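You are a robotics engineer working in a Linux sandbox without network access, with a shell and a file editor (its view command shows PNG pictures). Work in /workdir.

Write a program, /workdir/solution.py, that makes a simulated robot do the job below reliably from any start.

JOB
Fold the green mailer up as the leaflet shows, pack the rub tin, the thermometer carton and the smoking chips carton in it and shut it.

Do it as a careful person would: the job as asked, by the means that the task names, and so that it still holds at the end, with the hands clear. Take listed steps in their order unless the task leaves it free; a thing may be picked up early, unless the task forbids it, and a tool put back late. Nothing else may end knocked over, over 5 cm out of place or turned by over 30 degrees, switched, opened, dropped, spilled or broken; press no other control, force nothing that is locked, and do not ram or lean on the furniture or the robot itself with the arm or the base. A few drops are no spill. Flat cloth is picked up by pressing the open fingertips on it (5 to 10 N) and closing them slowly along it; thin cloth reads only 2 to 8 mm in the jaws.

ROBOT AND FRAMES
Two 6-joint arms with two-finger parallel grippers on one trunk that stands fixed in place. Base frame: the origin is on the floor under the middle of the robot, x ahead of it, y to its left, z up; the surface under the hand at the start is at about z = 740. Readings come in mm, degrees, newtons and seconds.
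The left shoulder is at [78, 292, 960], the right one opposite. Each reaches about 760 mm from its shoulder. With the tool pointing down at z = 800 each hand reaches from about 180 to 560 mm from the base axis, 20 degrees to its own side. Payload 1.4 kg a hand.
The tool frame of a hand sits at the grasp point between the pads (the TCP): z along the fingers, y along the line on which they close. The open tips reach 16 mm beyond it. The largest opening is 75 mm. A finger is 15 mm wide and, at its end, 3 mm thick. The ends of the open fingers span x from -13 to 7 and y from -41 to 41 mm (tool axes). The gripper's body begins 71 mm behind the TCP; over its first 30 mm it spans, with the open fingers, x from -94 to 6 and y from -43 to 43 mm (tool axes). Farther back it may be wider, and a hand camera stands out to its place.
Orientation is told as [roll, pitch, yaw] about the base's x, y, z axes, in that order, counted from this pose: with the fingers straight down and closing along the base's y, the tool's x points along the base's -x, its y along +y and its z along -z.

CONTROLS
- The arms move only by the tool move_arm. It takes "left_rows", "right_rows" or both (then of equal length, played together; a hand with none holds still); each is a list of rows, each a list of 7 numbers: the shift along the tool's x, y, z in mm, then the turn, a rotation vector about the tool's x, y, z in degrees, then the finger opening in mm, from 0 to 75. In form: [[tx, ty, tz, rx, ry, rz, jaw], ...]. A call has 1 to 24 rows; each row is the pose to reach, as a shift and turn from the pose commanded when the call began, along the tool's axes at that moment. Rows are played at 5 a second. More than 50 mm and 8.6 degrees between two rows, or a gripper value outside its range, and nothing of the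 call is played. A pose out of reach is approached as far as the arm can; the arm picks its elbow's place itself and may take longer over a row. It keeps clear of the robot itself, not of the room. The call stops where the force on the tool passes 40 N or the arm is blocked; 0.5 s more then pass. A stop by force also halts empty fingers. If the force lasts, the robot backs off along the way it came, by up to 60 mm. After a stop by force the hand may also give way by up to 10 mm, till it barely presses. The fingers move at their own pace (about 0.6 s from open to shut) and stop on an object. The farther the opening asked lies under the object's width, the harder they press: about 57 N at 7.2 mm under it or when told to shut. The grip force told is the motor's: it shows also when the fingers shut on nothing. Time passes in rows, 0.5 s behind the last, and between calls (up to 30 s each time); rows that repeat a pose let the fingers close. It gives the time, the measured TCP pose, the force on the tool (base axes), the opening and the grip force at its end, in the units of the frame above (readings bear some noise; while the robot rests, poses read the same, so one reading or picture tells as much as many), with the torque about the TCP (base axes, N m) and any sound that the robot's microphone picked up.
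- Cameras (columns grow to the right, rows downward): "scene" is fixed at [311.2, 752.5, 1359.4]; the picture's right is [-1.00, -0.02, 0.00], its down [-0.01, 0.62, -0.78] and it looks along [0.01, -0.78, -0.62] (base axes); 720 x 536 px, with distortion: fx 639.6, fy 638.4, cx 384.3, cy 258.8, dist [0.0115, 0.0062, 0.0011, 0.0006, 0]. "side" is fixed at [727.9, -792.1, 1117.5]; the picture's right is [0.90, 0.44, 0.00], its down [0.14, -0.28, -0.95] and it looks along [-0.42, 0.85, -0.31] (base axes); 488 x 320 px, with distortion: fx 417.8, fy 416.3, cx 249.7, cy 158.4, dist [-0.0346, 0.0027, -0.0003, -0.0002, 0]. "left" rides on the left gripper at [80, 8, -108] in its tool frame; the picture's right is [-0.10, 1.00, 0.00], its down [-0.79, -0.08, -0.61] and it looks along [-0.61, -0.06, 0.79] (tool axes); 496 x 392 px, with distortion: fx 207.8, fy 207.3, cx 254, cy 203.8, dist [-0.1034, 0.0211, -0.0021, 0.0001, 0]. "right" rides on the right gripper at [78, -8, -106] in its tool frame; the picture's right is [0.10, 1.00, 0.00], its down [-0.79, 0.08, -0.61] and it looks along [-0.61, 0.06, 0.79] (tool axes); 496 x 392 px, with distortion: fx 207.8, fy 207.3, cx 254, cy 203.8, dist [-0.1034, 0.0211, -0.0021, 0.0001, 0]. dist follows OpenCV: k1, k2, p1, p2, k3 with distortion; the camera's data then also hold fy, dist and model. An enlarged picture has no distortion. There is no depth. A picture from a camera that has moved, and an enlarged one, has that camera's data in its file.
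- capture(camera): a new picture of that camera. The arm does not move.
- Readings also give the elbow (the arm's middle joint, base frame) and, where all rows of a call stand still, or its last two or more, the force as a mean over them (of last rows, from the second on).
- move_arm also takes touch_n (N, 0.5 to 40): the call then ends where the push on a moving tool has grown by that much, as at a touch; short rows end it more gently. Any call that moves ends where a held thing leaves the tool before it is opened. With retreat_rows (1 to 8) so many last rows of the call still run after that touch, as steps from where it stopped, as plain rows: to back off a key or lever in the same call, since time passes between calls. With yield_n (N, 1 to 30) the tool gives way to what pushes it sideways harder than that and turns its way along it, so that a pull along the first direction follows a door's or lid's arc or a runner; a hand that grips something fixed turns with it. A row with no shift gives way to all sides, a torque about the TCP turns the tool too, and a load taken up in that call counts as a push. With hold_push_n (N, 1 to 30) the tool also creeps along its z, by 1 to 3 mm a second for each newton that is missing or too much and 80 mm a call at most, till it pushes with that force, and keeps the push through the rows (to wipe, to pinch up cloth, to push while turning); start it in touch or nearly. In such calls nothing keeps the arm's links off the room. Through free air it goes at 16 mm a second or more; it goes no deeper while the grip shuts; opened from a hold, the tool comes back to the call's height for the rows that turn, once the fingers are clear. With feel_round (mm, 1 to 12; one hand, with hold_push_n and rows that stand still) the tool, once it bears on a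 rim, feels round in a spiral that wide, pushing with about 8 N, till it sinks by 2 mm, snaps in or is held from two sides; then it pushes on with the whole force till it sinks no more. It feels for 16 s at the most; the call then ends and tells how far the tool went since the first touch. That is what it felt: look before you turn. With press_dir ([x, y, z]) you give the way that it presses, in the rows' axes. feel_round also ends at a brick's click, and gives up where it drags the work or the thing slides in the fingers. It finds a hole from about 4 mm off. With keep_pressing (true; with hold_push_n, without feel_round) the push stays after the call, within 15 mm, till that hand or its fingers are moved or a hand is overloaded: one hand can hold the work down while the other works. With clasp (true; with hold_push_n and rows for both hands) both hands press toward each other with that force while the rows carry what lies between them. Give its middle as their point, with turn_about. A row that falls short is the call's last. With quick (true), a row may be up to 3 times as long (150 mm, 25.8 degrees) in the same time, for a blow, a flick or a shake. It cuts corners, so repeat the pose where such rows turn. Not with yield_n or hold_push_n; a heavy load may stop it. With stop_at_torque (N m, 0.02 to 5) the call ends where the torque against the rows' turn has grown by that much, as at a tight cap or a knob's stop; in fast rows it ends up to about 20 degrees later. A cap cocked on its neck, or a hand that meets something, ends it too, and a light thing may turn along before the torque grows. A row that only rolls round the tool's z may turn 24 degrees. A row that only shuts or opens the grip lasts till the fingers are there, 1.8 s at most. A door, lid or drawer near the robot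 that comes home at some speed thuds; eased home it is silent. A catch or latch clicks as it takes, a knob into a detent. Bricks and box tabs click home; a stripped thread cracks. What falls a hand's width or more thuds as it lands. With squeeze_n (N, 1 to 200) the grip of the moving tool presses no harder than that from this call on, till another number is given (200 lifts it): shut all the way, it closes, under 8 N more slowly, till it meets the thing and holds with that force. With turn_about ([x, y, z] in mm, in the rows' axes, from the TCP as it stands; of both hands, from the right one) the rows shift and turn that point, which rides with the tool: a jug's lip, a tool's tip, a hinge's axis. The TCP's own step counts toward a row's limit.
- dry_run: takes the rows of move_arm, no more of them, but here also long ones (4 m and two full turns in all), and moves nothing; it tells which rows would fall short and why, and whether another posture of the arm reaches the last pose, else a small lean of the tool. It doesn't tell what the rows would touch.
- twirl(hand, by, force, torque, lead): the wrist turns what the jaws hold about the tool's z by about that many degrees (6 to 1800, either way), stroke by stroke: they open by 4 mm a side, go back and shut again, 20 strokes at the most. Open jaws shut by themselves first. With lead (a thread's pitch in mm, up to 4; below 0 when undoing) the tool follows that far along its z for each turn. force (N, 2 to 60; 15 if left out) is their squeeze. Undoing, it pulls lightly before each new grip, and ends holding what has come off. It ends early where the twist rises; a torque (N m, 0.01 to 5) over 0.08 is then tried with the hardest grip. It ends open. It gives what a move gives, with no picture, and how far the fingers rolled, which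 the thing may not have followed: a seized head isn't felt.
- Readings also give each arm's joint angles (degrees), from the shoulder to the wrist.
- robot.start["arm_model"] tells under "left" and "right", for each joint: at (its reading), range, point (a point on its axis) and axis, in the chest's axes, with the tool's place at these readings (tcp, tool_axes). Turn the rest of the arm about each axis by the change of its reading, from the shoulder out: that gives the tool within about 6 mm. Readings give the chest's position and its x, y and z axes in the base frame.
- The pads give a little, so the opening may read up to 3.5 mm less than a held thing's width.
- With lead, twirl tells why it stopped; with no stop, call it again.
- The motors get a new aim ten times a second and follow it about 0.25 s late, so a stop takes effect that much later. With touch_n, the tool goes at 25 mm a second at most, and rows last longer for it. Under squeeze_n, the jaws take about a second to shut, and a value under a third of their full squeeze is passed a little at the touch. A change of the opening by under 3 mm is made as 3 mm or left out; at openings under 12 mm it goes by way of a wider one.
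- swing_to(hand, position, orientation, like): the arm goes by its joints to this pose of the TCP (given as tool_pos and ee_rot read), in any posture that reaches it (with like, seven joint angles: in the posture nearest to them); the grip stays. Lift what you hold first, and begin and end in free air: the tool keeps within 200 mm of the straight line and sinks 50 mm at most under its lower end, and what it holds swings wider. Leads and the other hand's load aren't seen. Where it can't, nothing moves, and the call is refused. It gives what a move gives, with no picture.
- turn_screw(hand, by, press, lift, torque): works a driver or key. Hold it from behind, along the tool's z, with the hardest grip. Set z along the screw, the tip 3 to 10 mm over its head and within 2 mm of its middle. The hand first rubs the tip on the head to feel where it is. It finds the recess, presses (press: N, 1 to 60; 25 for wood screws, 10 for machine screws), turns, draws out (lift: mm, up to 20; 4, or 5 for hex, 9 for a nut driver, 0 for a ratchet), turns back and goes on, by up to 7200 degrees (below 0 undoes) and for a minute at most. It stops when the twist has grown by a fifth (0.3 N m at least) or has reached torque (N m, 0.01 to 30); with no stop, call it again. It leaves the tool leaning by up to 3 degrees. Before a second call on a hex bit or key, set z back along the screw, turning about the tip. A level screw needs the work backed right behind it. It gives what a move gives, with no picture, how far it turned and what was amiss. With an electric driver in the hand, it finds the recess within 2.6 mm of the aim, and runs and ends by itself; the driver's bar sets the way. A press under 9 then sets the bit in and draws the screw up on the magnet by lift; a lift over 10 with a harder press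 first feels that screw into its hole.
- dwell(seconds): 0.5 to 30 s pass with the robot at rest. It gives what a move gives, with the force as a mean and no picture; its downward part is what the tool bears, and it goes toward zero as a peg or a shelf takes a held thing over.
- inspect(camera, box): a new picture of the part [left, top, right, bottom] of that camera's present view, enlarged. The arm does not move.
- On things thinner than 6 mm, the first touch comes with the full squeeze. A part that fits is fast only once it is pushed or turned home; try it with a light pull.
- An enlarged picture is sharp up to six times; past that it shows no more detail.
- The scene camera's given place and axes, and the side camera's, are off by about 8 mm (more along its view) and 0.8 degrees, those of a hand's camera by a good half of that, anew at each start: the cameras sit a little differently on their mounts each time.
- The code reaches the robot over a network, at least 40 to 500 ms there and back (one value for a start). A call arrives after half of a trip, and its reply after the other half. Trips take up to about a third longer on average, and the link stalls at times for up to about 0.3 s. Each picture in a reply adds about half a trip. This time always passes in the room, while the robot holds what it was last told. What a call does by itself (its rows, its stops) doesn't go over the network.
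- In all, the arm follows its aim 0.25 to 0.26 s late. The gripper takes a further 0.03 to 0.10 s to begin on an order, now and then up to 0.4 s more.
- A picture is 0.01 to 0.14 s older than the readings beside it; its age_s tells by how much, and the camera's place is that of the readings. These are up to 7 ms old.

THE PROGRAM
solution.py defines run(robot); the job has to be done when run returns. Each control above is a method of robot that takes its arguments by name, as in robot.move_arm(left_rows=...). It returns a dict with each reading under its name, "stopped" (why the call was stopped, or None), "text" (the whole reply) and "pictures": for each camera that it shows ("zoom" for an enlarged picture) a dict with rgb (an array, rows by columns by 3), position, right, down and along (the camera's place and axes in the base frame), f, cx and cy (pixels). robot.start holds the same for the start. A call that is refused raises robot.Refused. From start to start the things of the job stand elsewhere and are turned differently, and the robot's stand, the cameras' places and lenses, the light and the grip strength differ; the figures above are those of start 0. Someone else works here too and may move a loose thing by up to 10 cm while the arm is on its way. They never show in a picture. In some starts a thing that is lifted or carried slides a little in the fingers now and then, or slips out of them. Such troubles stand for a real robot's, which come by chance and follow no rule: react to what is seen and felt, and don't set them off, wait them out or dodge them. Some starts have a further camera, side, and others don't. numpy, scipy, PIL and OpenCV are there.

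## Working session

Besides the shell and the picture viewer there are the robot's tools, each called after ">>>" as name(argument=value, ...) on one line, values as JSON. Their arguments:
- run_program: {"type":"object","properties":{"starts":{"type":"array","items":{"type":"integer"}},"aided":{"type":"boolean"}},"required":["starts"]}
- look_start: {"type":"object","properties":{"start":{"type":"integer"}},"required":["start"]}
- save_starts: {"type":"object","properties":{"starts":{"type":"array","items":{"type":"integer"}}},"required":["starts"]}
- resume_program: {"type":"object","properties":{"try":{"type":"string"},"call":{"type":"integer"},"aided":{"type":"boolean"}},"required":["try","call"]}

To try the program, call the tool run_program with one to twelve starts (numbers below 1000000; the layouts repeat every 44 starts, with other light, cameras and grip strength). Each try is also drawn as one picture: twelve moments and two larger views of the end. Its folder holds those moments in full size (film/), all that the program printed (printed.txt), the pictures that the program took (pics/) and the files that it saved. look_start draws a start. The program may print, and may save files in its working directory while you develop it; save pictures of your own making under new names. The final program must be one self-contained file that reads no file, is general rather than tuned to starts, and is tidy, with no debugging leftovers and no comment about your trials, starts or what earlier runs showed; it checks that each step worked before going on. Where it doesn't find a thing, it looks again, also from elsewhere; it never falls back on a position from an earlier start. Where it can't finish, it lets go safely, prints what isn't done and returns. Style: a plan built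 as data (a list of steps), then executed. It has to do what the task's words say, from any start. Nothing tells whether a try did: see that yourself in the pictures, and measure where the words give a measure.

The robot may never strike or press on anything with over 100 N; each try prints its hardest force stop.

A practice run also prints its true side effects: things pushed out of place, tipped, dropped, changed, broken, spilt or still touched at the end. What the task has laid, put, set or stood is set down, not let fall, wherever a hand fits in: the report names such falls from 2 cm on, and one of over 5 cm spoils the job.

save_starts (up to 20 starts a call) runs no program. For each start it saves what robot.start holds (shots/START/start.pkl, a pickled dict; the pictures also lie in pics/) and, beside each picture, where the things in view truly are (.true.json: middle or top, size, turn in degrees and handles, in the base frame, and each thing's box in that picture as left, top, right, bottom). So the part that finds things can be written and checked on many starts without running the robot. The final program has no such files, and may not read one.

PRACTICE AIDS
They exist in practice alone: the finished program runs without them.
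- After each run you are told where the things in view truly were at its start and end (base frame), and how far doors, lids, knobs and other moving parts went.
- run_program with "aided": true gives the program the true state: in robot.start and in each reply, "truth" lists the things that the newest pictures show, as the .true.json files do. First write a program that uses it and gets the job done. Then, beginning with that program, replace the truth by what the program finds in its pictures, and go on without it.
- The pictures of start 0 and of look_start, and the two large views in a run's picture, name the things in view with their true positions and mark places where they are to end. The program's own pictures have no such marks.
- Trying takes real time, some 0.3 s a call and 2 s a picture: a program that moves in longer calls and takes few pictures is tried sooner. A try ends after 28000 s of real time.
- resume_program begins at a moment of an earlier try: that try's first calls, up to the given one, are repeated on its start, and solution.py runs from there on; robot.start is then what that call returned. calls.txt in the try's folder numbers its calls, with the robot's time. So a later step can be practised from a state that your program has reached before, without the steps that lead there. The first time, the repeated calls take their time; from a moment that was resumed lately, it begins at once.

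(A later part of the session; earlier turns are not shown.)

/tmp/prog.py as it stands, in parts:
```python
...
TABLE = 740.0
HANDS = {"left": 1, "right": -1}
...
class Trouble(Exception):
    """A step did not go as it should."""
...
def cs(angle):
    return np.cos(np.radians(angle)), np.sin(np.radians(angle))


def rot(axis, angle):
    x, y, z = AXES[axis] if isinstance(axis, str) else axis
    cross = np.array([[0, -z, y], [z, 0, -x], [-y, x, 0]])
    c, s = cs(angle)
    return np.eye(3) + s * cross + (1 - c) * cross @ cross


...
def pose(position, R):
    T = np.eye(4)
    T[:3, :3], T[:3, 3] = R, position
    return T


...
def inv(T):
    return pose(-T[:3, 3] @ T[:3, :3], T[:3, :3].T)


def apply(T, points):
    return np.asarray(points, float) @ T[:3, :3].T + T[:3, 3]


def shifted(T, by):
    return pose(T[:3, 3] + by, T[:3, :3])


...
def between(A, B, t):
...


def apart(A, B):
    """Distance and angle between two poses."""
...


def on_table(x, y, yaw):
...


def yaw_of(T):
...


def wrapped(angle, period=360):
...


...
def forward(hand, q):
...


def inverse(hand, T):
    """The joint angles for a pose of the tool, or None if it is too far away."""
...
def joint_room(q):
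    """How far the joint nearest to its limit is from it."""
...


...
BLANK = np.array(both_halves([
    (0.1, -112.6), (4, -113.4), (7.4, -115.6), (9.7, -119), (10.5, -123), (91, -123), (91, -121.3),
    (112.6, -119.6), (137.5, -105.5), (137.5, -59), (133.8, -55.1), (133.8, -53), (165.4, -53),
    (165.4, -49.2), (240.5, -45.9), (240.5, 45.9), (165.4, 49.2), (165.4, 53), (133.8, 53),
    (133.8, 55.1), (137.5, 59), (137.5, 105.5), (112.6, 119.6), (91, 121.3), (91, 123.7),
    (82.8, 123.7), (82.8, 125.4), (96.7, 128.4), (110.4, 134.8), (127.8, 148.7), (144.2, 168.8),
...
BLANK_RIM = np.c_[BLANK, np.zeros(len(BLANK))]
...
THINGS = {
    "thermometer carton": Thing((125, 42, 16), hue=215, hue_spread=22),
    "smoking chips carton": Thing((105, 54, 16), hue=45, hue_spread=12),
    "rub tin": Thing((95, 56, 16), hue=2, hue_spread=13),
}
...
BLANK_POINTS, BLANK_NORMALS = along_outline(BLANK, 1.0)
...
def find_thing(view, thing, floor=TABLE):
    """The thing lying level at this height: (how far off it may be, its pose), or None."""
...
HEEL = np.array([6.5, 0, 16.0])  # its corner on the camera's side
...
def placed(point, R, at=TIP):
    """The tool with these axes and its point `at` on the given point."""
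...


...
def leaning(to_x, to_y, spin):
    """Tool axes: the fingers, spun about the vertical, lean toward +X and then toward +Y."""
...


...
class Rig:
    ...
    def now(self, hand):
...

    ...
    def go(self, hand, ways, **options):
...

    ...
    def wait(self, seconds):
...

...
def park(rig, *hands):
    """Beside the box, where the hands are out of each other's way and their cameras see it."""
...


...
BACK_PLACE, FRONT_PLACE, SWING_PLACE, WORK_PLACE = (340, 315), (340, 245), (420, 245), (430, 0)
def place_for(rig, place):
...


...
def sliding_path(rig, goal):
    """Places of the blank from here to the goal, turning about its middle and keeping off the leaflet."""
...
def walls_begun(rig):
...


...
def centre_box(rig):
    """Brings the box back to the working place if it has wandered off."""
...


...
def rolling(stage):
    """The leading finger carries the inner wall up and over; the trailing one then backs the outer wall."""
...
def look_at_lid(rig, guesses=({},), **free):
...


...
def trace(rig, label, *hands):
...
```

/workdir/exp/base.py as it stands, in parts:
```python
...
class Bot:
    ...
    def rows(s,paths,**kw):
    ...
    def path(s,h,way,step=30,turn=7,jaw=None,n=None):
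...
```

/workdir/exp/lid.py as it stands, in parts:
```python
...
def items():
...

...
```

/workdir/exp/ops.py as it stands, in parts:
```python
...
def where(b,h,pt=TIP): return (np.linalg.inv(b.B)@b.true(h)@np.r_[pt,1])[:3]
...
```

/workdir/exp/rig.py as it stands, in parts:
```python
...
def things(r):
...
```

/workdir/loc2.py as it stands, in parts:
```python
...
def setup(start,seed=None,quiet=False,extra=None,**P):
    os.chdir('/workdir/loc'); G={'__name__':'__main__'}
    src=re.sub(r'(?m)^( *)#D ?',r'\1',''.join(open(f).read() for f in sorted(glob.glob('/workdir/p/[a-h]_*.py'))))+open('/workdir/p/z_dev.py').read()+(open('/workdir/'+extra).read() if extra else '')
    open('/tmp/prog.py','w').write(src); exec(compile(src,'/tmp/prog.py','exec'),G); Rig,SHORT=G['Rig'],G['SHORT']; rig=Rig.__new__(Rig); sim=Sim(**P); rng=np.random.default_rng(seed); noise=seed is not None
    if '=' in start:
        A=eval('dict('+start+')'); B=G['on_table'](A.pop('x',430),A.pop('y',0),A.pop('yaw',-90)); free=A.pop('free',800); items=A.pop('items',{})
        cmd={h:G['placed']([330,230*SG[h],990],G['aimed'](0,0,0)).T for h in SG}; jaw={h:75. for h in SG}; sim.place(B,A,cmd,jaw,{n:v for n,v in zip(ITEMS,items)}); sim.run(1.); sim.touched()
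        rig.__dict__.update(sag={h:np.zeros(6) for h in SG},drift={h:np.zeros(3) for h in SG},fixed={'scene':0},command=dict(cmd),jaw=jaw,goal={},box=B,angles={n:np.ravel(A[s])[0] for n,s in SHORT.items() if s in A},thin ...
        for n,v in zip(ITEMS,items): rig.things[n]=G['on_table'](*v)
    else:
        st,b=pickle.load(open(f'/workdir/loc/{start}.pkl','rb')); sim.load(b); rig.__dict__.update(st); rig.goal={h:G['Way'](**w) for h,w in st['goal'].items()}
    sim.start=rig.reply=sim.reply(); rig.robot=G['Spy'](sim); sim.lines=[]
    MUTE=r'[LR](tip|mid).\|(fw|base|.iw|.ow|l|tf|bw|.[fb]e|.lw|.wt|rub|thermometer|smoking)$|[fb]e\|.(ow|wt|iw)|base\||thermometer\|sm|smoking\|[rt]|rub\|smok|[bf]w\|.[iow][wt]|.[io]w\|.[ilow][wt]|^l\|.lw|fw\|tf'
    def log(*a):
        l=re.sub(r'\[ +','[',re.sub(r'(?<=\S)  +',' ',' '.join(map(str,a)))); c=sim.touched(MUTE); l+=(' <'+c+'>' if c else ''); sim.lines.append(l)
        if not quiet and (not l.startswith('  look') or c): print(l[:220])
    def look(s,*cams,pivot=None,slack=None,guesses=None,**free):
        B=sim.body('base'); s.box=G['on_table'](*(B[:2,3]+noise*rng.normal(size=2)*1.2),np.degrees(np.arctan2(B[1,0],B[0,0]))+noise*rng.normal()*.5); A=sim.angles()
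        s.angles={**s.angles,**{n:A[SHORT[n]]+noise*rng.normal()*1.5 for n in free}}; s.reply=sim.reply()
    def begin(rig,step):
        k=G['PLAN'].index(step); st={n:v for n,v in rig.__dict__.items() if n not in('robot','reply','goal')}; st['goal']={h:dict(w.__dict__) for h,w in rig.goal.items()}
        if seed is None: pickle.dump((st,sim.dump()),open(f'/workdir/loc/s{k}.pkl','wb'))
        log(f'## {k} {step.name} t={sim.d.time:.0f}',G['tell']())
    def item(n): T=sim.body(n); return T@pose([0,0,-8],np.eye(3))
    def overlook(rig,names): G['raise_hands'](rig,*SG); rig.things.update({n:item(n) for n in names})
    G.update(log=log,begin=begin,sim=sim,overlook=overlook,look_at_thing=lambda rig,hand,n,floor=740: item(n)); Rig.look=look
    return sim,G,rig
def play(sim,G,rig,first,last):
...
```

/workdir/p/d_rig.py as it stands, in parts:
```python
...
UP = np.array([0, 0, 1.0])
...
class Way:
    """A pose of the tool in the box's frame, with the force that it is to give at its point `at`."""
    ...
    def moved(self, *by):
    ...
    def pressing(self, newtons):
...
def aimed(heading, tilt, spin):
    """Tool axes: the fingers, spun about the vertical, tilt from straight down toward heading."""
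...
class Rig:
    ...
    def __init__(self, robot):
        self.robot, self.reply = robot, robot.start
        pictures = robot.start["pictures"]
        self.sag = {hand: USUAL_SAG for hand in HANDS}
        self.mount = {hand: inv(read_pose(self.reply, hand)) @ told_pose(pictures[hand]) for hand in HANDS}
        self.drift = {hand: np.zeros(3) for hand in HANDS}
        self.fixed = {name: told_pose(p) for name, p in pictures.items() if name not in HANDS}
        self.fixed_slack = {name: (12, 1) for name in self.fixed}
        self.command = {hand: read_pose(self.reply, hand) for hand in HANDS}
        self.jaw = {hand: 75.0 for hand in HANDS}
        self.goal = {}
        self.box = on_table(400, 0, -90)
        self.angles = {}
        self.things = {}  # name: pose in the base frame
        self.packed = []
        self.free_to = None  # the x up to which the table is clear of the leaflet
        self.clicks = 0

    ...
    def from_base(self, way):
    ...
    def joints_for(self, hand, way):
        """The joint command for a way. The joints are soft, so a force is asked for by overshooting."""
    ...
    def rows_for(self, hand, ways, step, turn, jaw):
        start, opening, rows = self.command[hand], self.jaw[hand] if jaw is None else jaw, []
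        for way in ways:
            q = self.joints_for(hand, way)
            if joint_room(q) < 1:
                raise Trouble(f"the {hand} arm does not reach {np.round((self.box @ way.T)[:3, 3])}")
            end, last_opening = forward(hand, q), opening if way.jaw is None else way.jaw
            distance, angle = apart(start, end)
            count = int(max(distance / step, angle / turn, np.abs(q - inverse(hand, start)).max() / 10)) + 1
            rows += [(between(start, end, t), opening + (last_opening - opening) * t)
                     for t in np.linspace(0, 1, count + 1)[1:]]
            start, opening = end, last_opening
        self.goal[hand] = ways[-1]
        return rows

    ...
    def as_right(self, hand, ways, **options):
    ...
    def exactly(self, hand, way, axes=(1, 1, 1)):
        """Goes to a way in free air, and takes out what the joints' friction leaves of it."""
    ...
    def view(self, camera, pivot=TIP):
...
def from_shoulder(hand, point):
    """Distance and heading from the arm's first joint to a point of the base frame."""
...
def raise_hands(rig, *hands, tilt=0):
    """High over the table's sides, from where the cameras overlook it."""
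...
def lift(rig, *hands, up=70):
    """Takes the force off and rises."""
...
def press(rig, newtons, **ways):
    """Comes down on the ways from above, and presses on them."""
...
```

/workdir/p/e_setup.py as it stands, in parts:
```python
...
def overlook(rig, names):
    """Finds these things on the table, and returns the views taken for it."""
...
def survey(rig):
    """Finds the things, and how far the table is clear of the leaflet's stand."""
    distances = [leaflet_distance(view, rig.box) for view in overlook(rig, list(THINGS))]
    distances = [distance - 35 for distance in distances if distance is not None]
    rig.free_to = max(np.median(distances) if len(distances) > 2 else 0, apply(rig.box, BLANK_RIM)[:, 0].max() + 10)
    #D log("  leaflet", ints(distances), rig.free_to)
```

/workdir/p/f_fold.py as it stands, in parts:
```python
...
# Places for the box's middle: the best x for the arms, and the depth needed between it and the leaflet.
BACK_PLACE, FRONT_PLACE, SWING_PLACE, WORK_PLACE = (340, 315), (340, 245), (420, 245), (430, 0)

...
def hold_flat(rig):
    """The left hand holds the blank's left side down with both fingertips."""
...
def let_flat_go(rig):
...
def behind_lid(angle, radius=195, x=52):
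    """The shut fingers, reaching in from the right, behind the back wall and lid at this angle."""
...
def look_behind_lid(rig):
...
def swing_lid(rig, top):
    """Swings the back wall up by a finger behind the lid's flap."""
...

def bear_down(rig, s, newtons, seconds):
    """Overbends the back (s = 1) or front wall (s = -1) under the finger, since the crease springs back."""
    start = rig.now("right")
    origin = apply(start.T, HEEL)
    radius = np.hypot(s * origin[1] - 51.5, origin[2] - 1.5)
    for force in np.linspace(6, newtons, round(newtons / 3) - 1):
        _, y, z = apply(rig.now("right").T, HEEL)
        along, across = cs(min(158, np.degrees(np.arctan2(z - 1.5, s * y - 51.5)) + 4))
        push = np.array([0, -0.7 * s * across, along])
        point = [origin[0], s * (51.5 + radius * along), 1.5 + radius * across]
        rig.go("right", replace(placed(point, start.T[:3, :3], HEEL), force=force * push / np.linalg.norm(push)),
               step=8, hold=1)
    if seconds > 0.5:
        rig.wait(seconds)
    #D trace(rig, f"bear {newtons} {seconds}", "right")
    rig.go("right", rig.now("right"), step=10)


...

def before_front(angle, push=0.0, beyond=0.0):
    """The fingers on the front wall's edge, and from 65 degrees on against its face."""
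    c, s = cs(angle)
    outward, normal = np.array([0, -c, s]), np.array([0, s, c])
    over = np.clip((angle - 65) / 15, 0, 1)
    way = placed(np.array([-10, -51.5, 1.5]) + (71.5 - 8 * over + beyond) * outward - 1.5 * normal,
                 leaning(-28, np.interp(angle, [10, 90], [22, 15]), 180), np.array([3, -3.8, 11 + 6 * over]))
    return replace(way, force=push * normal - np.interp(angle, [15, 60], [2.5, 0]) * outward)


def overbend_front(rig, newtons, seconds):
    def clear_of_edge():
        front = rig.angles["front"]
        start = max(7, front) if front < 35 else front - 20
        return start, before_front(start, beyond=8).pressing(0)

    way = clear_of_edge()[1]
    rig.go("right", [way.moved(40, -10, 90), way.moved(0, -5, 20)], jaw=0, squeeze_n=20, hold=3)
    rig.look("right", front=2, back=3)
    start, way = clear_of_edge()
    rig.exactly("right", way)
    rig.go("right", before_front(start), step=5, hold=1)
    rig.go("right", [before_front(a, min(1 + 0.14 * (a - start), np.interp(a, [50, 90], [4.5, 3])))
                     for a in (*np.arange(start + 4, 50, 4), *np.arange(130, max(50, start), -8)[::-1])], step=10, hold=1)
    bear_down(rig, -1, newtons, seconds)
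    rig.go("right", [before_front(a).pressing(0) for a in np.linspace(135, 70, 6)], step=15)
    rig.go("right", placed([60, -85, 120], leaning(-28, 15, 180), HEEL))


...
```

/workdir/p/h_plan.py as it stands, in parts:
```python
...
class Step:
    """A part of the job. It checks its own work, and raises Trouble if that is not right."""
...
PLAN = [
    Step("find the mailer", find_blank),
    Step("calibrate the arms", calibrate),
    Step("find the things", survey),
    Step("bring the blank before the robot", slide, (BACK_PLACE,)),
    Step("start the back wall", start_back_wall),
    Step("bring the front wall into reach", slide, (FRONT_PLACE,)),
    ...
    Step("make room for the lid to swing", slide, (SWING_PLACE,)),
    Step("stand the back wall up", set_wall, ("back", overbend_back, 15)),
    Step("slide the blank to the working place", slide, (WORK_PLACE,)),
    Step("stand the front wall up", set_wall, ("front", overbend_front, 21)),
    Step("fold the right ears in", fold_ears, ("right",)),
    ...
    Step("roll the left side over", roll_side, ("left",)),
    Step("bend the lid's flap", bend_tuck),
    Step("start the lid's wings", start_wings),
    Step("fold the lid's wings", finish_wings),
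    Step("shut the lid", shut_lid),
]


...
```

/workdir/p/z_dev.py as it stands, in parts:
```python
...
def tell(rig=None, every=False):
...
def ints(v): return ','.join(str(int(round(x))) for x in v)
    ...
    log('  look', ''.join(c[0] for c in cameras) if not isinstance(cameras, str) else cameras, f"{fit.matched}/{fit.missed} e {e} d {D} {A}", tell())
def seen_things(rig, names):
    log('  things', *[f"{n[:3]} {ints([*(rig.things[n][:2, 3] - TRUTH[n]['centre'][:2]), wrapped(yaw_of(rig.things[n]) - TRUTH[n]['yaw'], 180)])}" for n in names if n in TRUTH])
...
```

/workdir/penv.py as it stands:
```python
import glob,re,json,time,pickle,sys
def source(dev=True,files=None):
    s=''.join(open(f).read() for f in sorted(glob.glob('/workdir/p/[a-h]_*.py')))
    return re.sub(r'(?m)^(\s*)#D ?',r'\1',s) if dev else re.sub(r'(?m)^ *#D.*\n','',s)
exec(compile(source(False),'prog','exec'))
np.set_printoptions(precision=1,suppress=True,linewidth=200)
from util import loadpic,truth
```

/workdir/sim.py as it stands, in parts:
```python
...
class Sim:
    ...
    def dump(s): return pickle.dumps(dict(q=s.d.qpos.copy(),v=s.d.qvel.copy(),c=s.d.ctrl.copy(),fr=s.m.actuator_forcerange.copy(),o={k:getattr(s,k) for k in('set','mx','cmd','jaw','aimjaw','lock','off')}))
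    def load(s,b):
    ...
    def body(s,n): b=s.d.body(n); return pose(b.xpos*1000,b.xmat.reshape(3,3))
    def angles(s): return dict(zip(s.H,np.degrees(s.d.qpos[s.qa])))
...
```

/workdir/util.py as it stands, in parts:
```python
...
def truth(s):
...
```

```bash
cd /workdir && python3 - <<'E'
s=open('p/f_fold.py').read()
a=s.index('def bear_down'); b=s.index('def before_front')
s=s[:a]+'''def bear_down(rig, s, effort):
    """Overbends the back (s = 1) or front wall (s = -1) under the finger, since the crease springs back.

    The effort is the angle to go to; what it has over 170 degrees is made up by holding on for longer.
    """
    start = rig.now("right")
    origin = apply(start.T, HEEL)
    radius = np.hypot(s * origin[1] - 51.5, origin[2] - 1.5)
    for force in np.arange(4, 27, 1.5):
        _, y, z = apply(rig.now("right").T, HEEL)
        angle = np.degrees(np.arctan2(max(0, z - 1.5), s * y - 51.5))
        if angle > min(effort, 173) - 1.5:
            break
        along, across = cs(min(158, angle + 4, effort - 4))
        push = np.array([0, -0.7 * s * across, along])
        point = [origin[0], s * (51.5 + radius * along), 1.5 + radius * across]
        rig.go("right", replace(placed(point, start.T[:3, :3], HEEL), force=force * push / np.linalg.norm(push)),
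               step=8, hold=1)
    rig.wait(np.clip(1.5 * (effort - angle), 1, 30))
    #D trace(rig, f"bear {effort:.0f} a={angle:.0f} f={force}", "right")
    rig.go("right", rig.now("right"), step=10)


def set_wall(rig, wall, overbend, upright):
    """Overbends a wall, a little more each time, until it stands by itself at the angle upright."""
    park(rig, *HANDS)
    rig.look(*HANDS, "scene", guesses=({}, {wall: 50}, {wall: 80}), front=5, back=5, lid=3)
    if rig.angles[wall] > upright - 3:
        return
    hold_flat(rig)
    ears = {f"{side}_{wall}_ear": 10 for side in HANDS}
    effort = 155
    for _ in range(6):
        overbend(rig, effort)
        park(rig, "right")
        rig.angles.update({wall: 80}, **{ear: -10 for ear in ears})
        rig.look("right", "scene", guesses=({}, {wall: 90}, {wall: 55}), lid=4, **{"front": 3, "back": 3, wall: 8}, **ears)
        if rig.angles[wall] > upright - 3:
            break
        effort += min(20, (upright - rig.angles[wall]) / 0.6)
    let_flat_go(rig)
    if rig.angles[wall] < upright - 8:
        raise Trouble(f"the {wall} wall does not stay up")


def overbend_back(rig, effort):
    look_behind_lid(rig)
    swing_lid(rig, 130)
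    rig.go("right", [behind_lid(128, 160, 48), behind_lid(130, 125, 45), behind_lid(135, 80, 40)], step=15, hold=1)
    bear_down(rig, 1, effort)
    rig.go("right", [behind_lid(a, 90, 45) for a in (140, 125, 110)]
           + [behind_lid(100, 150), behind_lid(90), behind_lid(75), behind_lid(75, x=175)], step=25)


'''+s[b:]
s=s.replace("def overbend_front(rig, newtons, seconds):","def overbend_front(rig, effort):").replace("bear_down(rig, -1, newtons, seconds)","bear_down(rig, -1, effort)").replace("(420, 245)","(400, 245)")
open('p/f_fold.py','w').write(s)
s=open('p/h_plan.py').read()
s=s.replace("overbend_back, 15","overbend_back, 86").replace("overbend_front, 21","overbend_front, 89.5")
open('p/h_plan.py','w').write(s)
E
python3 loc2.py "x=400,y=0,yaw=-90,free=800,fw=(13,37),bw=(47,115)" 8 12 | cut -c1-170
```

```text
Traceback (most recent call last):
  File "/workdir/loc2.py", line 38, in <module>
    sim,G,rig=setup(sys.argv[1],**{a.split('=')[0]:eval(a.split('=',1)[1]) for a in sys.argv[4:]}); t=time.time()
              ~~~~~^^^^^^^^^^^^^^^^^^^^^^^^^^^^^^^^^^^^^^^^^^^^^^^^^^^^^^^^^^^^^^^^^^^^^^^^^^^^^^^
  File "/workdir/loc2.py", line 10, in setup
    cmd={h:G['placed']([330,230*SG[h],990],G['aimed'](0,0,0)).T for h in SG}; jaw={h:75. for h in SG}; sim.place(B,A,cmd,jaw,{n:v for n,v in zip(ITEMS,items)}); sim.run(1.); sim.touched()
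                                                                                                       ~~~~~~~~~^^^^^^^^^^^^^^^^^^^^^^^^^^^^^^^^^^^^^^^^^^^^^^^
  File "/workdir/sim.py", line 66, in place
    i=s.H.index(n); th,mx,st=v if np.ndim(v) else (v,max(14,abs(v)/.55+14) if abs(v)>2 else 0,v+(6 if n=='bw' and v>50 else 0)); d.qpos[s.qa[i]]=np.radians(th); s.mx[i]=mx; s.set[i]=st
                    ^^^^^^^^
ValueError: not enough values to unpack (expected 3, got 2)
```

```bash
cd /workdir && python3 loc2.py "x=400,y=0,yaw=-90,free=800,fw=13,bw=47" 8 12 | cut -c1-170
```

```text
## 8 stand the back wall up t=1 {x=400 yaw=-90 fw=13 bw=40}
  swung r 51,-60,155 e 3,9,1 F 1,3,0 w-0 {bw=124 l=7}
  bear 155 a=155 f=8.5 r 40,-27,37 e 2,-6,-8 F -2,4,4 w-0 {bw=154 l=3 rbe=-11 lbe=-10}
  swung r 48,-64,156 e 0,5,1 F 0,3,0 w-0 {fw=11 bw=126 rbe=-1 lbe=-1} <Rplate|l:.8 Rplate|rlw:.6>
  bear 165 a=165 f=10.0 r 43,-30,22 e 3,-5,-10 F -3,4,4 w-0 {fw=13 bw=165 rbe=-19 lbe=-19}
## 9 slide the blank to the working place t=79 {fw=11 bw=89 l=1 rbe=-4 lbe=-4} <Rplate|l:.3 Rplate|rlw:.6 Rroot+|l:2 Rroot+|rlw:1>
  slid 4/4 l -211,31,6 e -1,1,1 F 0,-5,8 w0 r 211,30,6 e 1,1,1 F 0,-5,8 w0 {x=430 bw=87}
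## 10 stand the front wall up t=90 {}
  bear 155 a=157 f=11.5 r -3,12,28 e 2,2,-7 F -1,-3,6 w0 {x=438 y=-2 fw=155 bw=83 rfe=-11 lfe=-11}
  bear 164 a=165 f=11.5 r -8,9,18 e 2,-2,-9 F -1,-2,7 w-0 {fw=165 rfe=-20 lfe=-20}
## 11 fold the right ears in t=151 {x=436 fw=91 rfe=-5 lfe=-5}
  ear r 65,54,24 e 12,11,1 F 3,-1,2 w-0 {y=0 fw=88 bw=61 rbe=161}
  ear r 61,-44,22 e 8,-1,2 F 5,1,3 w-0 {x=438 y=3 yaw=-88 bw=80 rfe=165 rbe=89}
## 12 fold the left ears in t=197 {y=5 rfe=91}
  ear l -64,54,25 e -11,11,1 F -3,-2,3 w-0 {x=433 y=-2 yaw=-90 bw=62 lbe=159}
  ear l -63,-44,21 e -9,-2,1 F -5,2,3 w-0 {bw=83 lfe=165 lbe=87}
## 13 roll the right side over t=245 {y=-4 lfe=91}
END {x=433 y=-4 yaw=-90 fw=88 bw=83 rfe=91 rbe=89 lfe=91 lbe=87}
real 33 sim 245
```

```bash
cd /workdir && cat > tmp1.py <<'E'
exec(open('penv.py').read())
def low(w,j):
    P=[[x,s*y,z] for s in(-1,1) for x,y,z in ((-95,43,-60),(6,43,-60),(-95,43,-101),(6,43,-101),(6,j+3,17),(-7,j+3,17),(6,j+26,-60),(-95,j+26,-60),(-40,j+12,-15),(100,19,-108),(100,19,-130))]
    Q=apply(w.T,P); return Q[Q[:,2]<30].round().astype(int).tolist()
for w in (placed([265,0,12],leaning(-60,0,90)),placed([220,0,9],leaning(-60,0,90)),rolling(1/3),rolling(1)): print(low(w,0))
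E
python3 tmp1.py; python3 -c "
import sys; sys.path.insert(0,'.')
from util import truth
t=truth(2)
for n in t:
    if 'now' not in t[n]: print({k:v for k,v in t[n].items() if k not in('box','handles')})" | cut -c1-260
```

```text
[[352, 96, 13], [352, -6, 13], [266, -6, 9], [266, 8, 9], [344, -6, 27], [344, 96, 27], [298, 40, 17], [263, -6, 14], [263, 8, 14]]
[[307, 96, 10], [307, -6, 10], [221, -6, 6], [221, 8, 6], [299, -6, 24], [299, 96, 24], [253, 40, 14], [218, -6, 11], [218, 8, 11]]
[[310, 90, 19], [310, -11, 19], [223, -10, 14], [223, 2, 14], [255, 36, 23], [220, -10, 20], [220, 2, 20]]
[]
{'name': 'green mailer', 'centre': [379.0, -186.0, 741.0], 'size': [186.0, 103.0, 3.0], 'yaw': -87.0, 'tilt': 0, 'foot_top_z': [740.0, 743.0]}
{'name': 'rub tin', 'centre': [635.0, 91.0, 748.0], 'size': [95.0, 56.0, 16.0], 'yaw': 36.0, 'tilt': 0, 'foot_top_z': [740.0, 756.0]}
{'name': 'green mailer inside', 'top': [383.0, -186.0, 743.0], 'size': [142.0, 76.0], 'yaw': -87.0}
{'name': 'thermometer carton', 'centre': [522.0, -478.0, 748.0], 'size': [125.0, 42.0, 16.0], 'yaw': -112.0, 'tilt': 0, 'foot_top_z': [740.0, 756.0]}
{'name': 'smoking chips carton', 'centre': [507.0, 61.0, 748.0], 'size': [105.0, 54.0, 16.0], 'yaw': -121.0, 'tilt': 0, 'foot_top_z': [740.0, 756.0]}
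{'name': 'control knob', 'centre': [545.0, 488.0, 756.0], 'size': [45.0, 45.0, 32.0], 'yaw': -65.0, 'tilt': 0, 'foot_top_z': [740.0, 771.0]}
```

```bash
cd /workdir && python3 grid.py v/g.png 2 560 shots/10/pics/000_scene.png shots/2/pics/000_scene.png shots/39/pics/000_scene.png shots/24/pics/000_scene.png
```

```text
(no output)
```

View /workdir/v/g.png

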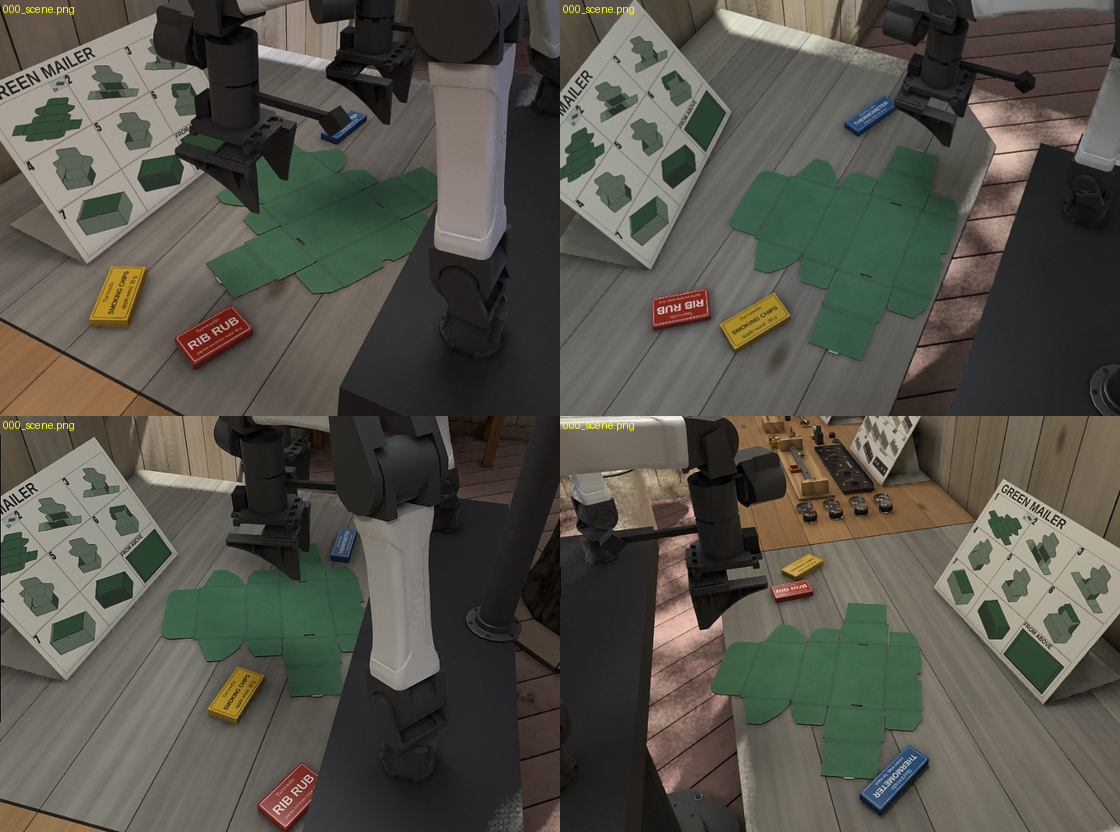

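```bash
cd /workdir && cat > p/g_things.py <<'E'
# ---------------------------------------------------------------- handling the things

HAND_POINTS = np.array([[x, s * y, z] for s in (-1, 1) for x, y, z in (
    (-95, 60, -60), (-45, 60, -60), (7, 60, -60), (-95, 43, -100), (55, 15, -120), (100, 19, -108), (100, 19, -130))])


def patch(xs, ys):
    return np.array([(x, y, 0) for x in np.arange(xs[0], xs[1] + 1, 10.0) for y in np.arange(ys[0], ys[1] + 1, 10.0)])


BLANK_PATCH = np.array([p for p in patch((-240, 240), (-120, 290))
                        if cv2.pointPolygonTest(BLANK.astype(np.float32), p[:2], False) >= 0]
                       + [(x, y, 0) for x, y in BLANK_POINTS[::6]])


def footprint(name):
    length, width, _ = THINGS[name].size
    return np.array([(x * length / 2, y * width / 2, 0) for x in np.linspace(-1, 1, 7) for y in (-1, 0, 1)])


def gap_to(room, name, places):
    """How far the thing, at each of these places, is from the room (a tree of points on the table)."""
    points = footprint(name)
    return room.query(np.array([apply(place, points) for place in places]), distance_upper_bound=60)[0].min(1)


def other_things(rig, name):
    return np.vstack([apply(rig.things[other], footprint(other)) if other != name and other not in rig.packed
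                      else np.zeros((1, 3)) for other in THINGS])


def room_to_slide(rig):
    return np.vstack([apply(B, BLANK_PATCH) for B in sliding_path(rig, place_for(rig, BACK_PLACE))])


def room_to_fold(rig):
    """What the blank and the low parts of the hands sweep over while the mailer is folded."""
    first, last = place_for(rig, WORK_PLACE if walls_begun(rig) else BACK_PLACE), place_for(rig, WORK_PLACE)
    blank = BLANK_PATCH[BLANK_PATCH[:, 1] < 60] if walls_begun(rig) else BLANK_PATCH
    room = [apply(between(first, last, t), blank) for t in np.linspace(0, 1, 6)]
    room += [apply(last, patch((-360, 360), (-15, 105)))]
    return np.vstack(room if walls_begun(rig) else room + [apply(first, patch((50, 240), (0, 310)))])


def fits(rig, hand, way):
    """Whether the arm reaches a way, with the hand clear of the robot's shelf and of the standing box."""
    points = apply(way.T, HAND_POINTS)
    ahead, _, height = apply(rig.box, points).T
    x, y, _ = points.T
    at_shelf = (ahead < 182) & (height < TABLE + 145)
    at_box = walls_begun(rig) & (np.abs(x) < np.where(y > 20, 160, 110)) & (y > -65) & (y < 95)
    return not (at_shelf | at_box).any() and joint_room(rig.joints_for(hand, way)) > 7


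@dataclass
class Grasp:
    """The fingers across a thing's width, tilted along it so that the hand's body rises."""
    hand: str
    tilt: float
    turned_round: bool

    def at(self, rig, place, up=0.0):
        """The way for the thing to be at this place of the base frame, or that far above it."""
        P = place @ pose([0, 0, up], rot("z", 180 * self.turned_round))
        return rig.from_base(placed(apply(P, [-6, 0, 6.5]), P[:3, :3] @ leaning(self.tilt, 0, 0), HEEL))

    def fits(self, rig, place, heights=(0, 60)):
        return all(fits(rig, self.hand, self.at(rig, place, up)) for up in heights)


def hand_for(place):
    return "left" if place[1, 3] > 0 else "right"


def grasp_for(rig, place):
    grasps = (Grasp(hand_for(place), tilt, turned_round) for tilt in (10, 20, 30) for turned_round in (False, True))
    return next((grasp for grasp in grasps if grasp.fits(rig, place, (0, 100))), None)


def on_table_top(rig, place):
    return (rig.table[0] <= place[:2, 3]).all() and (place[:2, 3] <= rig.table[1]).all()


def come_over(rig, hand, ways, **options):
    """Goes to ways over the table, passing well outside the box once that stands."""
    if walls_begun(rig):
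        here, side = rig.now(hand).T, -HANDS[hand]
        outside = [max(here[0, 3] * side, 265) * side, -20, max(here[2, 3], 120)]
        ways = [Way(pose(outside, here[:3, :3])), *ways]
    rig.go(hand, ways, **options)


def look_at_thing(rig, hand, name, floor=TABLE):
    found = find_thing(rig.view(hand), THINGS[name], floor)
    #D log("  near", name[:3], found and round(found[0], 1), found and thing_error(name, found[1]), tell())
    return found and found[1]


def sight(rig, hand, name):
    """Measures a thing's place from close by, and tells whether it was where it was thought to be."""
    before, place = rig.things[name], look_at_thing(rig, hand, name)
    if place is None:
        overlook(rig, [name])
        return False
    turn = wrapped(yaw_of(place) - yaw_of(before), 180)
    rig.things[name] = on_table(*place[:2, 3], yaw_of(before) + turn)
    return apart(before, place)[0] < 12 and abs(turn) < 8


def nudges(rig, name):
    """Pairs of ways that slide a thing under a fingertip to a place where it can be gripped."""
    start, hand = rig.things[name], hand_for(rig.things[name])
    blank = BLANK_PATCH[np.abs(BLANK_PATCH[:, :2]).max(1) < 110] if walls_begun(rig) else BLANK_PATCH
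    room = cKDTree(np.vstack([apply(rig.box, blank), other_things(rig, name)]))
    outward = from_shoulder(hand, start[:3, 3])[1]
    for distance in (40, 70, 100, 130, 160):
        for heading in range(0, 360, 20):
            path = [shifted(start, np.r_[cs(heading), 0] * d) for d in np.linspace(0, distance + 15, 8)]
            gaps = gap_to(room, name, path)
            if gaps.min() < min(gaps[0], 12) or not (on_table_top(rig, path[-1]) and grasp_for(rig, path[-2])
                                                     and grasp_for(rig, path[-1])):
                continue
            for lean, tilt, spin in ((outward, 0, 0), (outward, 20, 0), (outward, 38, 0), (180, 25, 90), (180, 25, -90)):
                ways = [rig.from_base(placed(apply(place, [0, 0, THINGS[name].size[2] + 1.5]), aimed(lean, tilt, spin)))
                        for place in (start, path[-1])]
                if all(fits(rig, hand, way.moved(0, 0, up)) for way in ways for up in (0, 60)):
                    yield ways, path[-1]


def nudge(rig, name):
    hand = hand_for(rig.things[name])
    ways, end = next(nudges(rig, name), (None, None))
    if ways is None:
        raise Trouble(f"no hand gets at the {name}")
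    come_over(rig, hand, [ways[0].moved(0, 0, 110), ways[0].moved(0, 0, 60)], jaw=75, hold=3)
    before = rig.things[name]
    if not sight(rig, hand, name):
        return
    ways = [way.moved(*(rig.things[name][:3, 3] - before[:3, 3]) @ rig.box[:3, :3]) for way in ways]
    rig.go(hand, rig.goal[hand], jaw=0, squeeze_n=20)
    press(rig, 5, **{hand: ways[0]})
    heading = ways[1].T[:3, 3] - ways[0].T[:3, 3]
    rig.go(hand, replace(ways[1], force=2 * heading / np.linalg.norm(heading) - 5 * UP), step=15, hold=2)
    #D trace(rig, "nudged", hand)
    rig.go(hand, rig.now(hand).pressing(2), step=10)
    lift(rig, hand, up=60)
    rig.go(hand, rig.goal[hand], jaw=75, hold=3)
    rig.things[name] = end
    sight(rig, hand, name)


def check_hold(rig, hand, name):
    if abs(rig.width(hand) + 1 - THINGS[name].size[1]) > 4.5:
        raise Trouble(f"the {name} is not in the fingers")


def take(rig, name):
    """Grips a thing where it lies and lifts it."""
    for _ in range(7):
        grasp = grasp_for(rig, rig.things[name])
        if grasp is None:
            nudge(rig, name)
            continue
        hand = grasp.hand
        come_over(rig, hand, [grasp.at(rig, rig.things[name], up) for up in (100, 50)], jaw=75, hold=3)
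        if sight(rig, hand, name):
            break
    else:
        raise Trouble(f"the {name} does not keep its place")
    place, width = rig.things[name], THINGS[name].size[1]
    rig.go(hand, grasp.at(rig, place, 18), jaw=min(75, width + 20))
    rig.exactly(hand, grasp.at(rig, place, 1))
    rig.go(hand, rig.goal[hand], jaw=width - 10, squeeze_n=12, hold=6)
    #D trace(rig, "gripped", hand)
    check_hold(rig, hand, name)
    rig.go(hand, [grasp.at(rig, place, 10), grasp.at(rig, place, 40)], step=15, carrying=True)
    check_hold(rig, hand, name)
    return grasp


def set_down(rig, hand, name, way, up):
    """Lowers a held thing onto its place, lets it go and rises."""
    rig.go(hand, way.moved(0, 0, 8), step=15, carrying=True)
    check_hold(rig, hand, name)
    rig.go(hand, way.pressing(2), step=4, hold=2, carrying=True)
    #D trace(rig, "down", hand)
    rig.go(hand, way.pressing(1), jaw=THINGS[name].size[1] + 7, hold=3)
    rig.go(hand, [way.moved(0, 0, 20), way.moved(0, 0, up)], step=20)
    rig.go(hand, rig.goal[hand], jaw=75, hold=3)


def place_aside(rig, name, grasp, rooms):
    """The best place on the table for a held thing: clear of the first room, and if it can be, of the others."""
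    low, high = rig.table
    places = [on_table(x, y, yaw) for x in np.linspace(low[0], high[0], 30) for y in np.linspace(low[1], high[1], 70)
              if y * HANDS[grasp.hand] > 120 for yaw in range(0, 180, 45)]
    gaps = [np.minimum(gap_to(cKDTree(room), name, places), 35) for room in (other_things(rig, name) , *rooms)]
    merit = (20 * np.minimum(np.minimum(gaps[0], gaps[1]), 18) + 5 * np.minimum(np.min(gaps, 0), 18) + np.min(gaps, 0)
             - np.array([abs(from_shoulder(grasp.hand, place[:3, 3])[0] - 340) for place in places]) / 20)
    for index in np.argsort(-merit):
        for place in (places[index], places[index] @ pose([0, 0, 0], rot("z", 180))):
            if grasp.fits(rig, place, (0, 100)):
                return place
    return rig.things[name]


def clear_away(rig, *rooms):
    """Sets aside the things that lie in the first of these rooms, which the next steps need."""
    rooms = [room(rig) for room in rooms]
    needed = cKDTree(rooms[0])
    for _ in range(6):
        overlook(rig, list(THINGS))
        gaps = {name: gap_to(needed, name, [place])[0] for name, place in rig.things.items()}
        in_way = [name for name in THINGS if gaps[name] < 10]
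        if not in_way:
            return
        name = min(in_way, key=lambda n: grasp_for(rig, rig.things[n]) is None)
        grasp = take(rig, name)
        place = place_aside(rig, name, grasp, rooms)
        come_over(rig, grasp.hand, [grasp.at(rig, place, 40)], step=25, turn=6, carrying=True)
        set_down(rig, grasp.hand, name, grasp.at(rig, place), 60)
        rig.things[name] = place
    if min(gaps.values()) < 5:
        raise Trouble("there is no room for the things beside the mailer")


def lies_in_box(rig, name, floor):
    """Looks into the box from above: whether the thing lies level in it at this height."""
    for hand in ("right", "left"):
        above = placed([0, -12, 125], leaning(-5, 4, 180), HEEL)
        rig.as_right(hand, above, jaw=75, hold=3)
        place = look_at_thing(rig, hand, name, TABLE + floor)
        park(rig, hand)
        if place is not None and (np.abs(apply(inv(rig.box) @ place, footprint(name))[:, :2]) < [88, 52]).all():
            return True
    return False


def pack(rig, name):
    """Lays a thing in the box, on those that are there."""
    floor = 3 + sum(THINGS[below].size[2] for below in rig.packed)
    look_at_lid(rig)
    if rig.carried != name or not lies_in_box(rig, name, floor):
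        centre_box(rig)
        if rig.carried == name:
            overlook(rig, [name])
            park(rig, *HANDS)
        rig.carried = name
        grasp = take(rig, name)
        hand, side = grasp.hand, -HANDS[grasp.hand]

        def over(x, y, z):
            R = rot("x", 3) @ rot("z", 180 * ((hand == "right") != grasp.turned_round))
            return grasp.at(rig, rig.box @ pose([side * x, y, z], R))

        rig.go(hand, grasp.at(rig, rig.things[name], 95), step=25, carrying=True)
        come_over(rig, hand, [over(255, -20, 95), over(130, -15, 95)], step=25, turn=6, hold=3, carrying=True)
        check_hold(rig, hand, name)
        rig.look(*HANDS, slack=(10, 3), back=2, lid=3)
        rig.go(hand, over(0, -4, 92), step=25, carrying=True)
        rig.exactly(hand, over(0, 2, 80), axes=(1, 1, 0))
        correction = rig.goal[hand].T[:3, 3] - over(0, 2, 80).T[:3, 3]
        set_down(rig, hand, name, over(0, 2, floor).moved(*correction), 125 - floor)
        park(rig, hand)
        if not lies_in_box(rig, name, floor):
            raise Trouble(f"the {name} does not lie in the box")
    rig.packed.append(name)


def stand_back(rig):
    raise_hands(rig, *HANDS)


E
python3 - <<'E'
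s=open('p/d_rig.py').read()
s=s.replace('''            count = int(max(distance / step, angle / turn, np.abs(q - inverse(hand, start)).max() / 10)) + 1
            rows += [(between(start, end, t), opening + (last_opening - opening) * t)
                     for t in np.linspace(0, 1, count + 1)[1:]]
''','''            change = q - inverse(hand, start)
            long_way = abs(change[5]) > 110  # then the shortest turn may lead through the wrist's stop
            count = int(max(distance / step, (np.abs(change).sum() if long_way else angle) / turn,
                            np.abs(change).max() / 10)) + 1
            for t in np.linspace(0, 1, count + 1)[1:]:
                T = between(start, end, t)
                if long_way:
                    T = pose(T[:3, 3], forward(hand, q - (1 - t) * change)[:3, :3])
                rows.append((T, opening + (last_opening - opening) * t))
''')
s=s.replace('''        self.packed = []
''','''        self.packed, self.carried = [], None
        self.table = None  # the least and the greatest x and y at which a thing can be set down
''')
open('p/d_rig.py','w').write(s)
s=open('p/e_setup.py').read()
s=s.replace('''    #D log("  leaflet"''','''    places = [place[:2, 3] for place in rig.things.values()]
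    near_edge = apply(rig.box, BLANK_RIM)[:, 0].min()
    rig.table = np.min([*places, (min(335, near_edge + 30), -440)], 0), np.max([*places, (rig.free_to - 70, 360)], 0)
    #D log("  leaflet"''')
s=s.replace('"""Finds the things, and how far the table is clear of the leaflet\'s stand."""','"""Finds the things, and the part of the table that is clear of the leaflet\'s stand."""')
open('p/e_setup.py','w').write(s)
s=open('p/h_plan.py').read()
s=s.replace('''    Step("bring the blank before the robot", slide, (BACK_PLACE,)),
''','''    Step("clear the blank's way", clear_away, (room_to_slide, room_to_fold)),
    Step("bring the blank before the robot", slide, (BACK_PLACE,)),
    Step("clear the room for folding", clear_away, (room_to_fold,)),
''')
s=s.replace('''    Step("bend the lid's flap"''','''    *(Step(f"pack the {name}", pack, (name,), tries=4) for name in THINGS),
    Step("bend the lid's flap"''')
s=s.replace('''    Step("shut the lid", shut_lid),
''','''    Step("shut the lid", shut_lid),
    Step("take the hands away", stand_back),
''')
open('p/h_plan.py','w').write(s)
s=open('p/z_dev.py').read()
a=s.index('def seen_things'); b=s.index('def begin')
s=s[:a]+'''def thing_error(n, P): return ints([*(P[:2, 3] - TRUTH[n]['centre'][:2]), wrapped(yaw_of(P) - TRUTH[n]['yaw'], 180)]) if n in TRUTH else ints(P[:2, 3])
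def seen_things(rig, names): log('  things', *[f"{n[:3]} {thing_error(n, rig.things[n])}" for n in names], tell())
'''+s[b:]
open('p/z_dev.py','w').write(s)
s=open('loc2.py').read()
s=s.replace("packed=[],","packed=[],carried=None,table=(np.array([335.,-440]),np.array([free-70.,360])),")
s=s.replace("        for n,v in zip(ITEMS,items): rig.things[n]=G['on_table'](*v)\n","        for n,v in zip(ITEMS,items): rig.things[n]=G['on_table'](*v); rig.table=(np.minimum(rig.table[0],v[:2]),np.maximum(rig.table[1],v[:2]))\n")
open('loc2.py','w').write(s)
E
grep -n "ITEMS=" sim.py | cut -c1-250; python3 - <<'E'
exec(open('/workdir/penv.py').read())
for i,s in enumerate(PLAN): print(i,s.name,end='; ')
E
```

```text
7:KP=np.array([75,75,75,12,10,9.]); ITEMS={'thermometer carton':((125,42,16),(.15,.3,.7)),'smoking chips carton':((105,54,16),(.8,.65,.1)),'rub tin':((95,56,16),(.7,.12,.1))}
0 find the mailer; 1 calibrate the arms; 2 find the things; 3 clear the blank's way; 4 bring the blank before the robot; 5 clear the room for folding; 6 start the back wall; 7 bring the front wall into reach; 8 start the front wall; 9 make room for the lid to swing; 10 stand the back wall up; 11 slide the blank to the working place; 12 stand the front wall up; 13 fold the right ears in; 14 fold the left ears in; 15 roll the right side over; 16 roll the left side over; 17 pack the thermometer carton; 18 pack the smoking chips carton; 19 pack the rub tin; 20 bend the lid's flap; 21 start the lid's wings; 22 fold the lid's wings; 23 shut the lid; 24 take the hands away; 
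```

```bash
cd /workdir && grep -c shelf sim.py; python3 - <<'E'
exec(open('/workdir/penv.py').read())
L={}
for s in range(44):
    t=truth(s); m=t['green mailer']; items=[(*t[n]['centre'][:2],t[n]['yaw']) for n in THINGS]
    B=on_table(*m['centre'][:2],m['yaw']); rim=apply(B,BLANK_RIM); e=min(rim[:,0].min(),*[i[0]-30 for i in items])
    L[s]=dict(x=m['centre'][0],y=m['centre'][1],yaw=m['yaw'],free=max(620,rim[:,0].max()+10,min(e,300)+470),items=items,edge=rim[:,0].min())
pickle.dump(L,open('/workdir/loc/layouts.pkl','wb'))
E
cat > tmp4.py <<'E'
from loc2 import *
L=pickle.load(open('/workdir/loc/layouts.pkl','rb'))
for s in eval(sys.argv[1]):
    A=dict(L[s]); edge=A.pop('edge')
    sim,G,rig=setup(','.join(f'{k}={v}' for k,v in A.items()).replace('np.float64',''),seed=s,quiet=len(sys.argv)<3)
    rig.table=(np.minimum(rig.table[0],[edge+30,0]),rig.table[1])
    ok=play(sim,G,rig,3,5); txt='\n'.join(sim.lines); con=set(re.findall(r'[\w+-]+\|[\w+-]+(?=:)',txt))
    items=[(*sim.body(n)[:2,3].round().tolist(),round(G['yaw_of'](sim.body(n)))) for n in ITEMS]
    print(s,'ok' if ok else sim.lines[-1][:90],'grip',txt.count('gripped'),'nudge',txt.count('nudged'),'slid',txt.count('slid '),*con,end=' | ')
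    sim,G,rig=setup(f"x=430,y=0,free={A['free']},fw=88,bw=88,rfe=90,lfe=90,rbe=90,lbe=90,row=90,low=90,rwt=89,lwt=89,riw=91,liw=91,items={items}",seed=s,quiet=len(sys.argv)<3)
    rig.table=(np.minimum(rig.table[0],[edge+30,0]),rig.table[1])
    ok=play(sim,G,rig,17,19); txt='\n'.join(sim.lines); con=set(re.findall(r'[\w+-]+\|[\w+-]+(?=:)',txt))
    print('ok' if ok else sim.lines[-1][:90],'nudge',txt.count('nudged'),*con,flush=True)
E
time python3 tmp4.py "[2]" v 2>&1 | cut -c1-200
```

```text
1
## 3 clear the blank's way t=1 {x=379 y=-186 yaw=-87}
  nudged l -285,169,17 e 1,-2,0 F 1,-4,6 w-0 {}
  gripped l -277,167,8 e 0,0,0 F 1,1,0 w54 {}
  down l -540,-7,7 e 1,-2,1 F 1,0,4 w54 {}
  nudged l -285,220,16 e 0,0,-1 F 2,4,5 w-0 {}
  gripped l -279,218,8 e -1,0,0 F 1,1,0 w56 {}
  down l -469,264,6 e -1,-3,0 F 0,0,3 w56 {}
## 4 bring the blank before the robot t=76 {}
  slid 15/15 l -365,7,3 e -3,-2,-2 F 4,2,7 w0 r -15,-9,3 e -3,0,-2 F 3,0,7 w0 {x=342 y=-11 yaw=-89}
## 5 clear the room for folding t=91 {}
## 6 start the back wall t=93 {}
END {x=342 y=-10 yaw=-89}
2 ok grip 2 nudge 2 slid 1 | ## 17 pack the thermometer carton t=1 {x=430 yaw=-90 fw=88 bw=88 rfe=90 rbe=90 row=90 rwt=89 riw=91 lfe=90 lbe=90 low=90 lwt=89 liw=91}
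  gripped r 471,96,8 e -1,0,0 F -1,-2,0 w42 {}
  down r 7,1,11 e 1,-3,1 F -1,0,3 w42 {x=428}
## 18 pack the smoking chips carton t=56 {} <Rroot-|tf:.3>
  gripped l -365,-87,8 e 0,0,1 F 0,0,1 w54 {}
  down l -7,1,27 e -1,-3,2 F 1,1,3 w54 {x=426}
## 19 pack the rub tin t=91 {} <Lroot+|l:1 Lroot+|tf:1>
  gripped l -297,191,7 e 1,0,0 F 0,1,0 w56 {x=423}
  down l -7,0,42 e -2,-3,0 F 0,0,3 w56 {x=419}
## 20 bend the lid's flap t=142 {y=4} <Lroot+|l:.5 Lroot+|tf:.5 Rroot-|tf:1>
END {x=418 y=4 yaw=-89 fw=88 bw=88 rfe=90 rbe=90 row=90 rwt=89 riw=91 lfe=90 lbe=90 low=90 lwt=89 liw=91}
ok nudge 0 Rroot-|tf Lroot+|tf Lroot+|l
real	0m36.976s
user	0m36.562s
sys	0m0.105s
```

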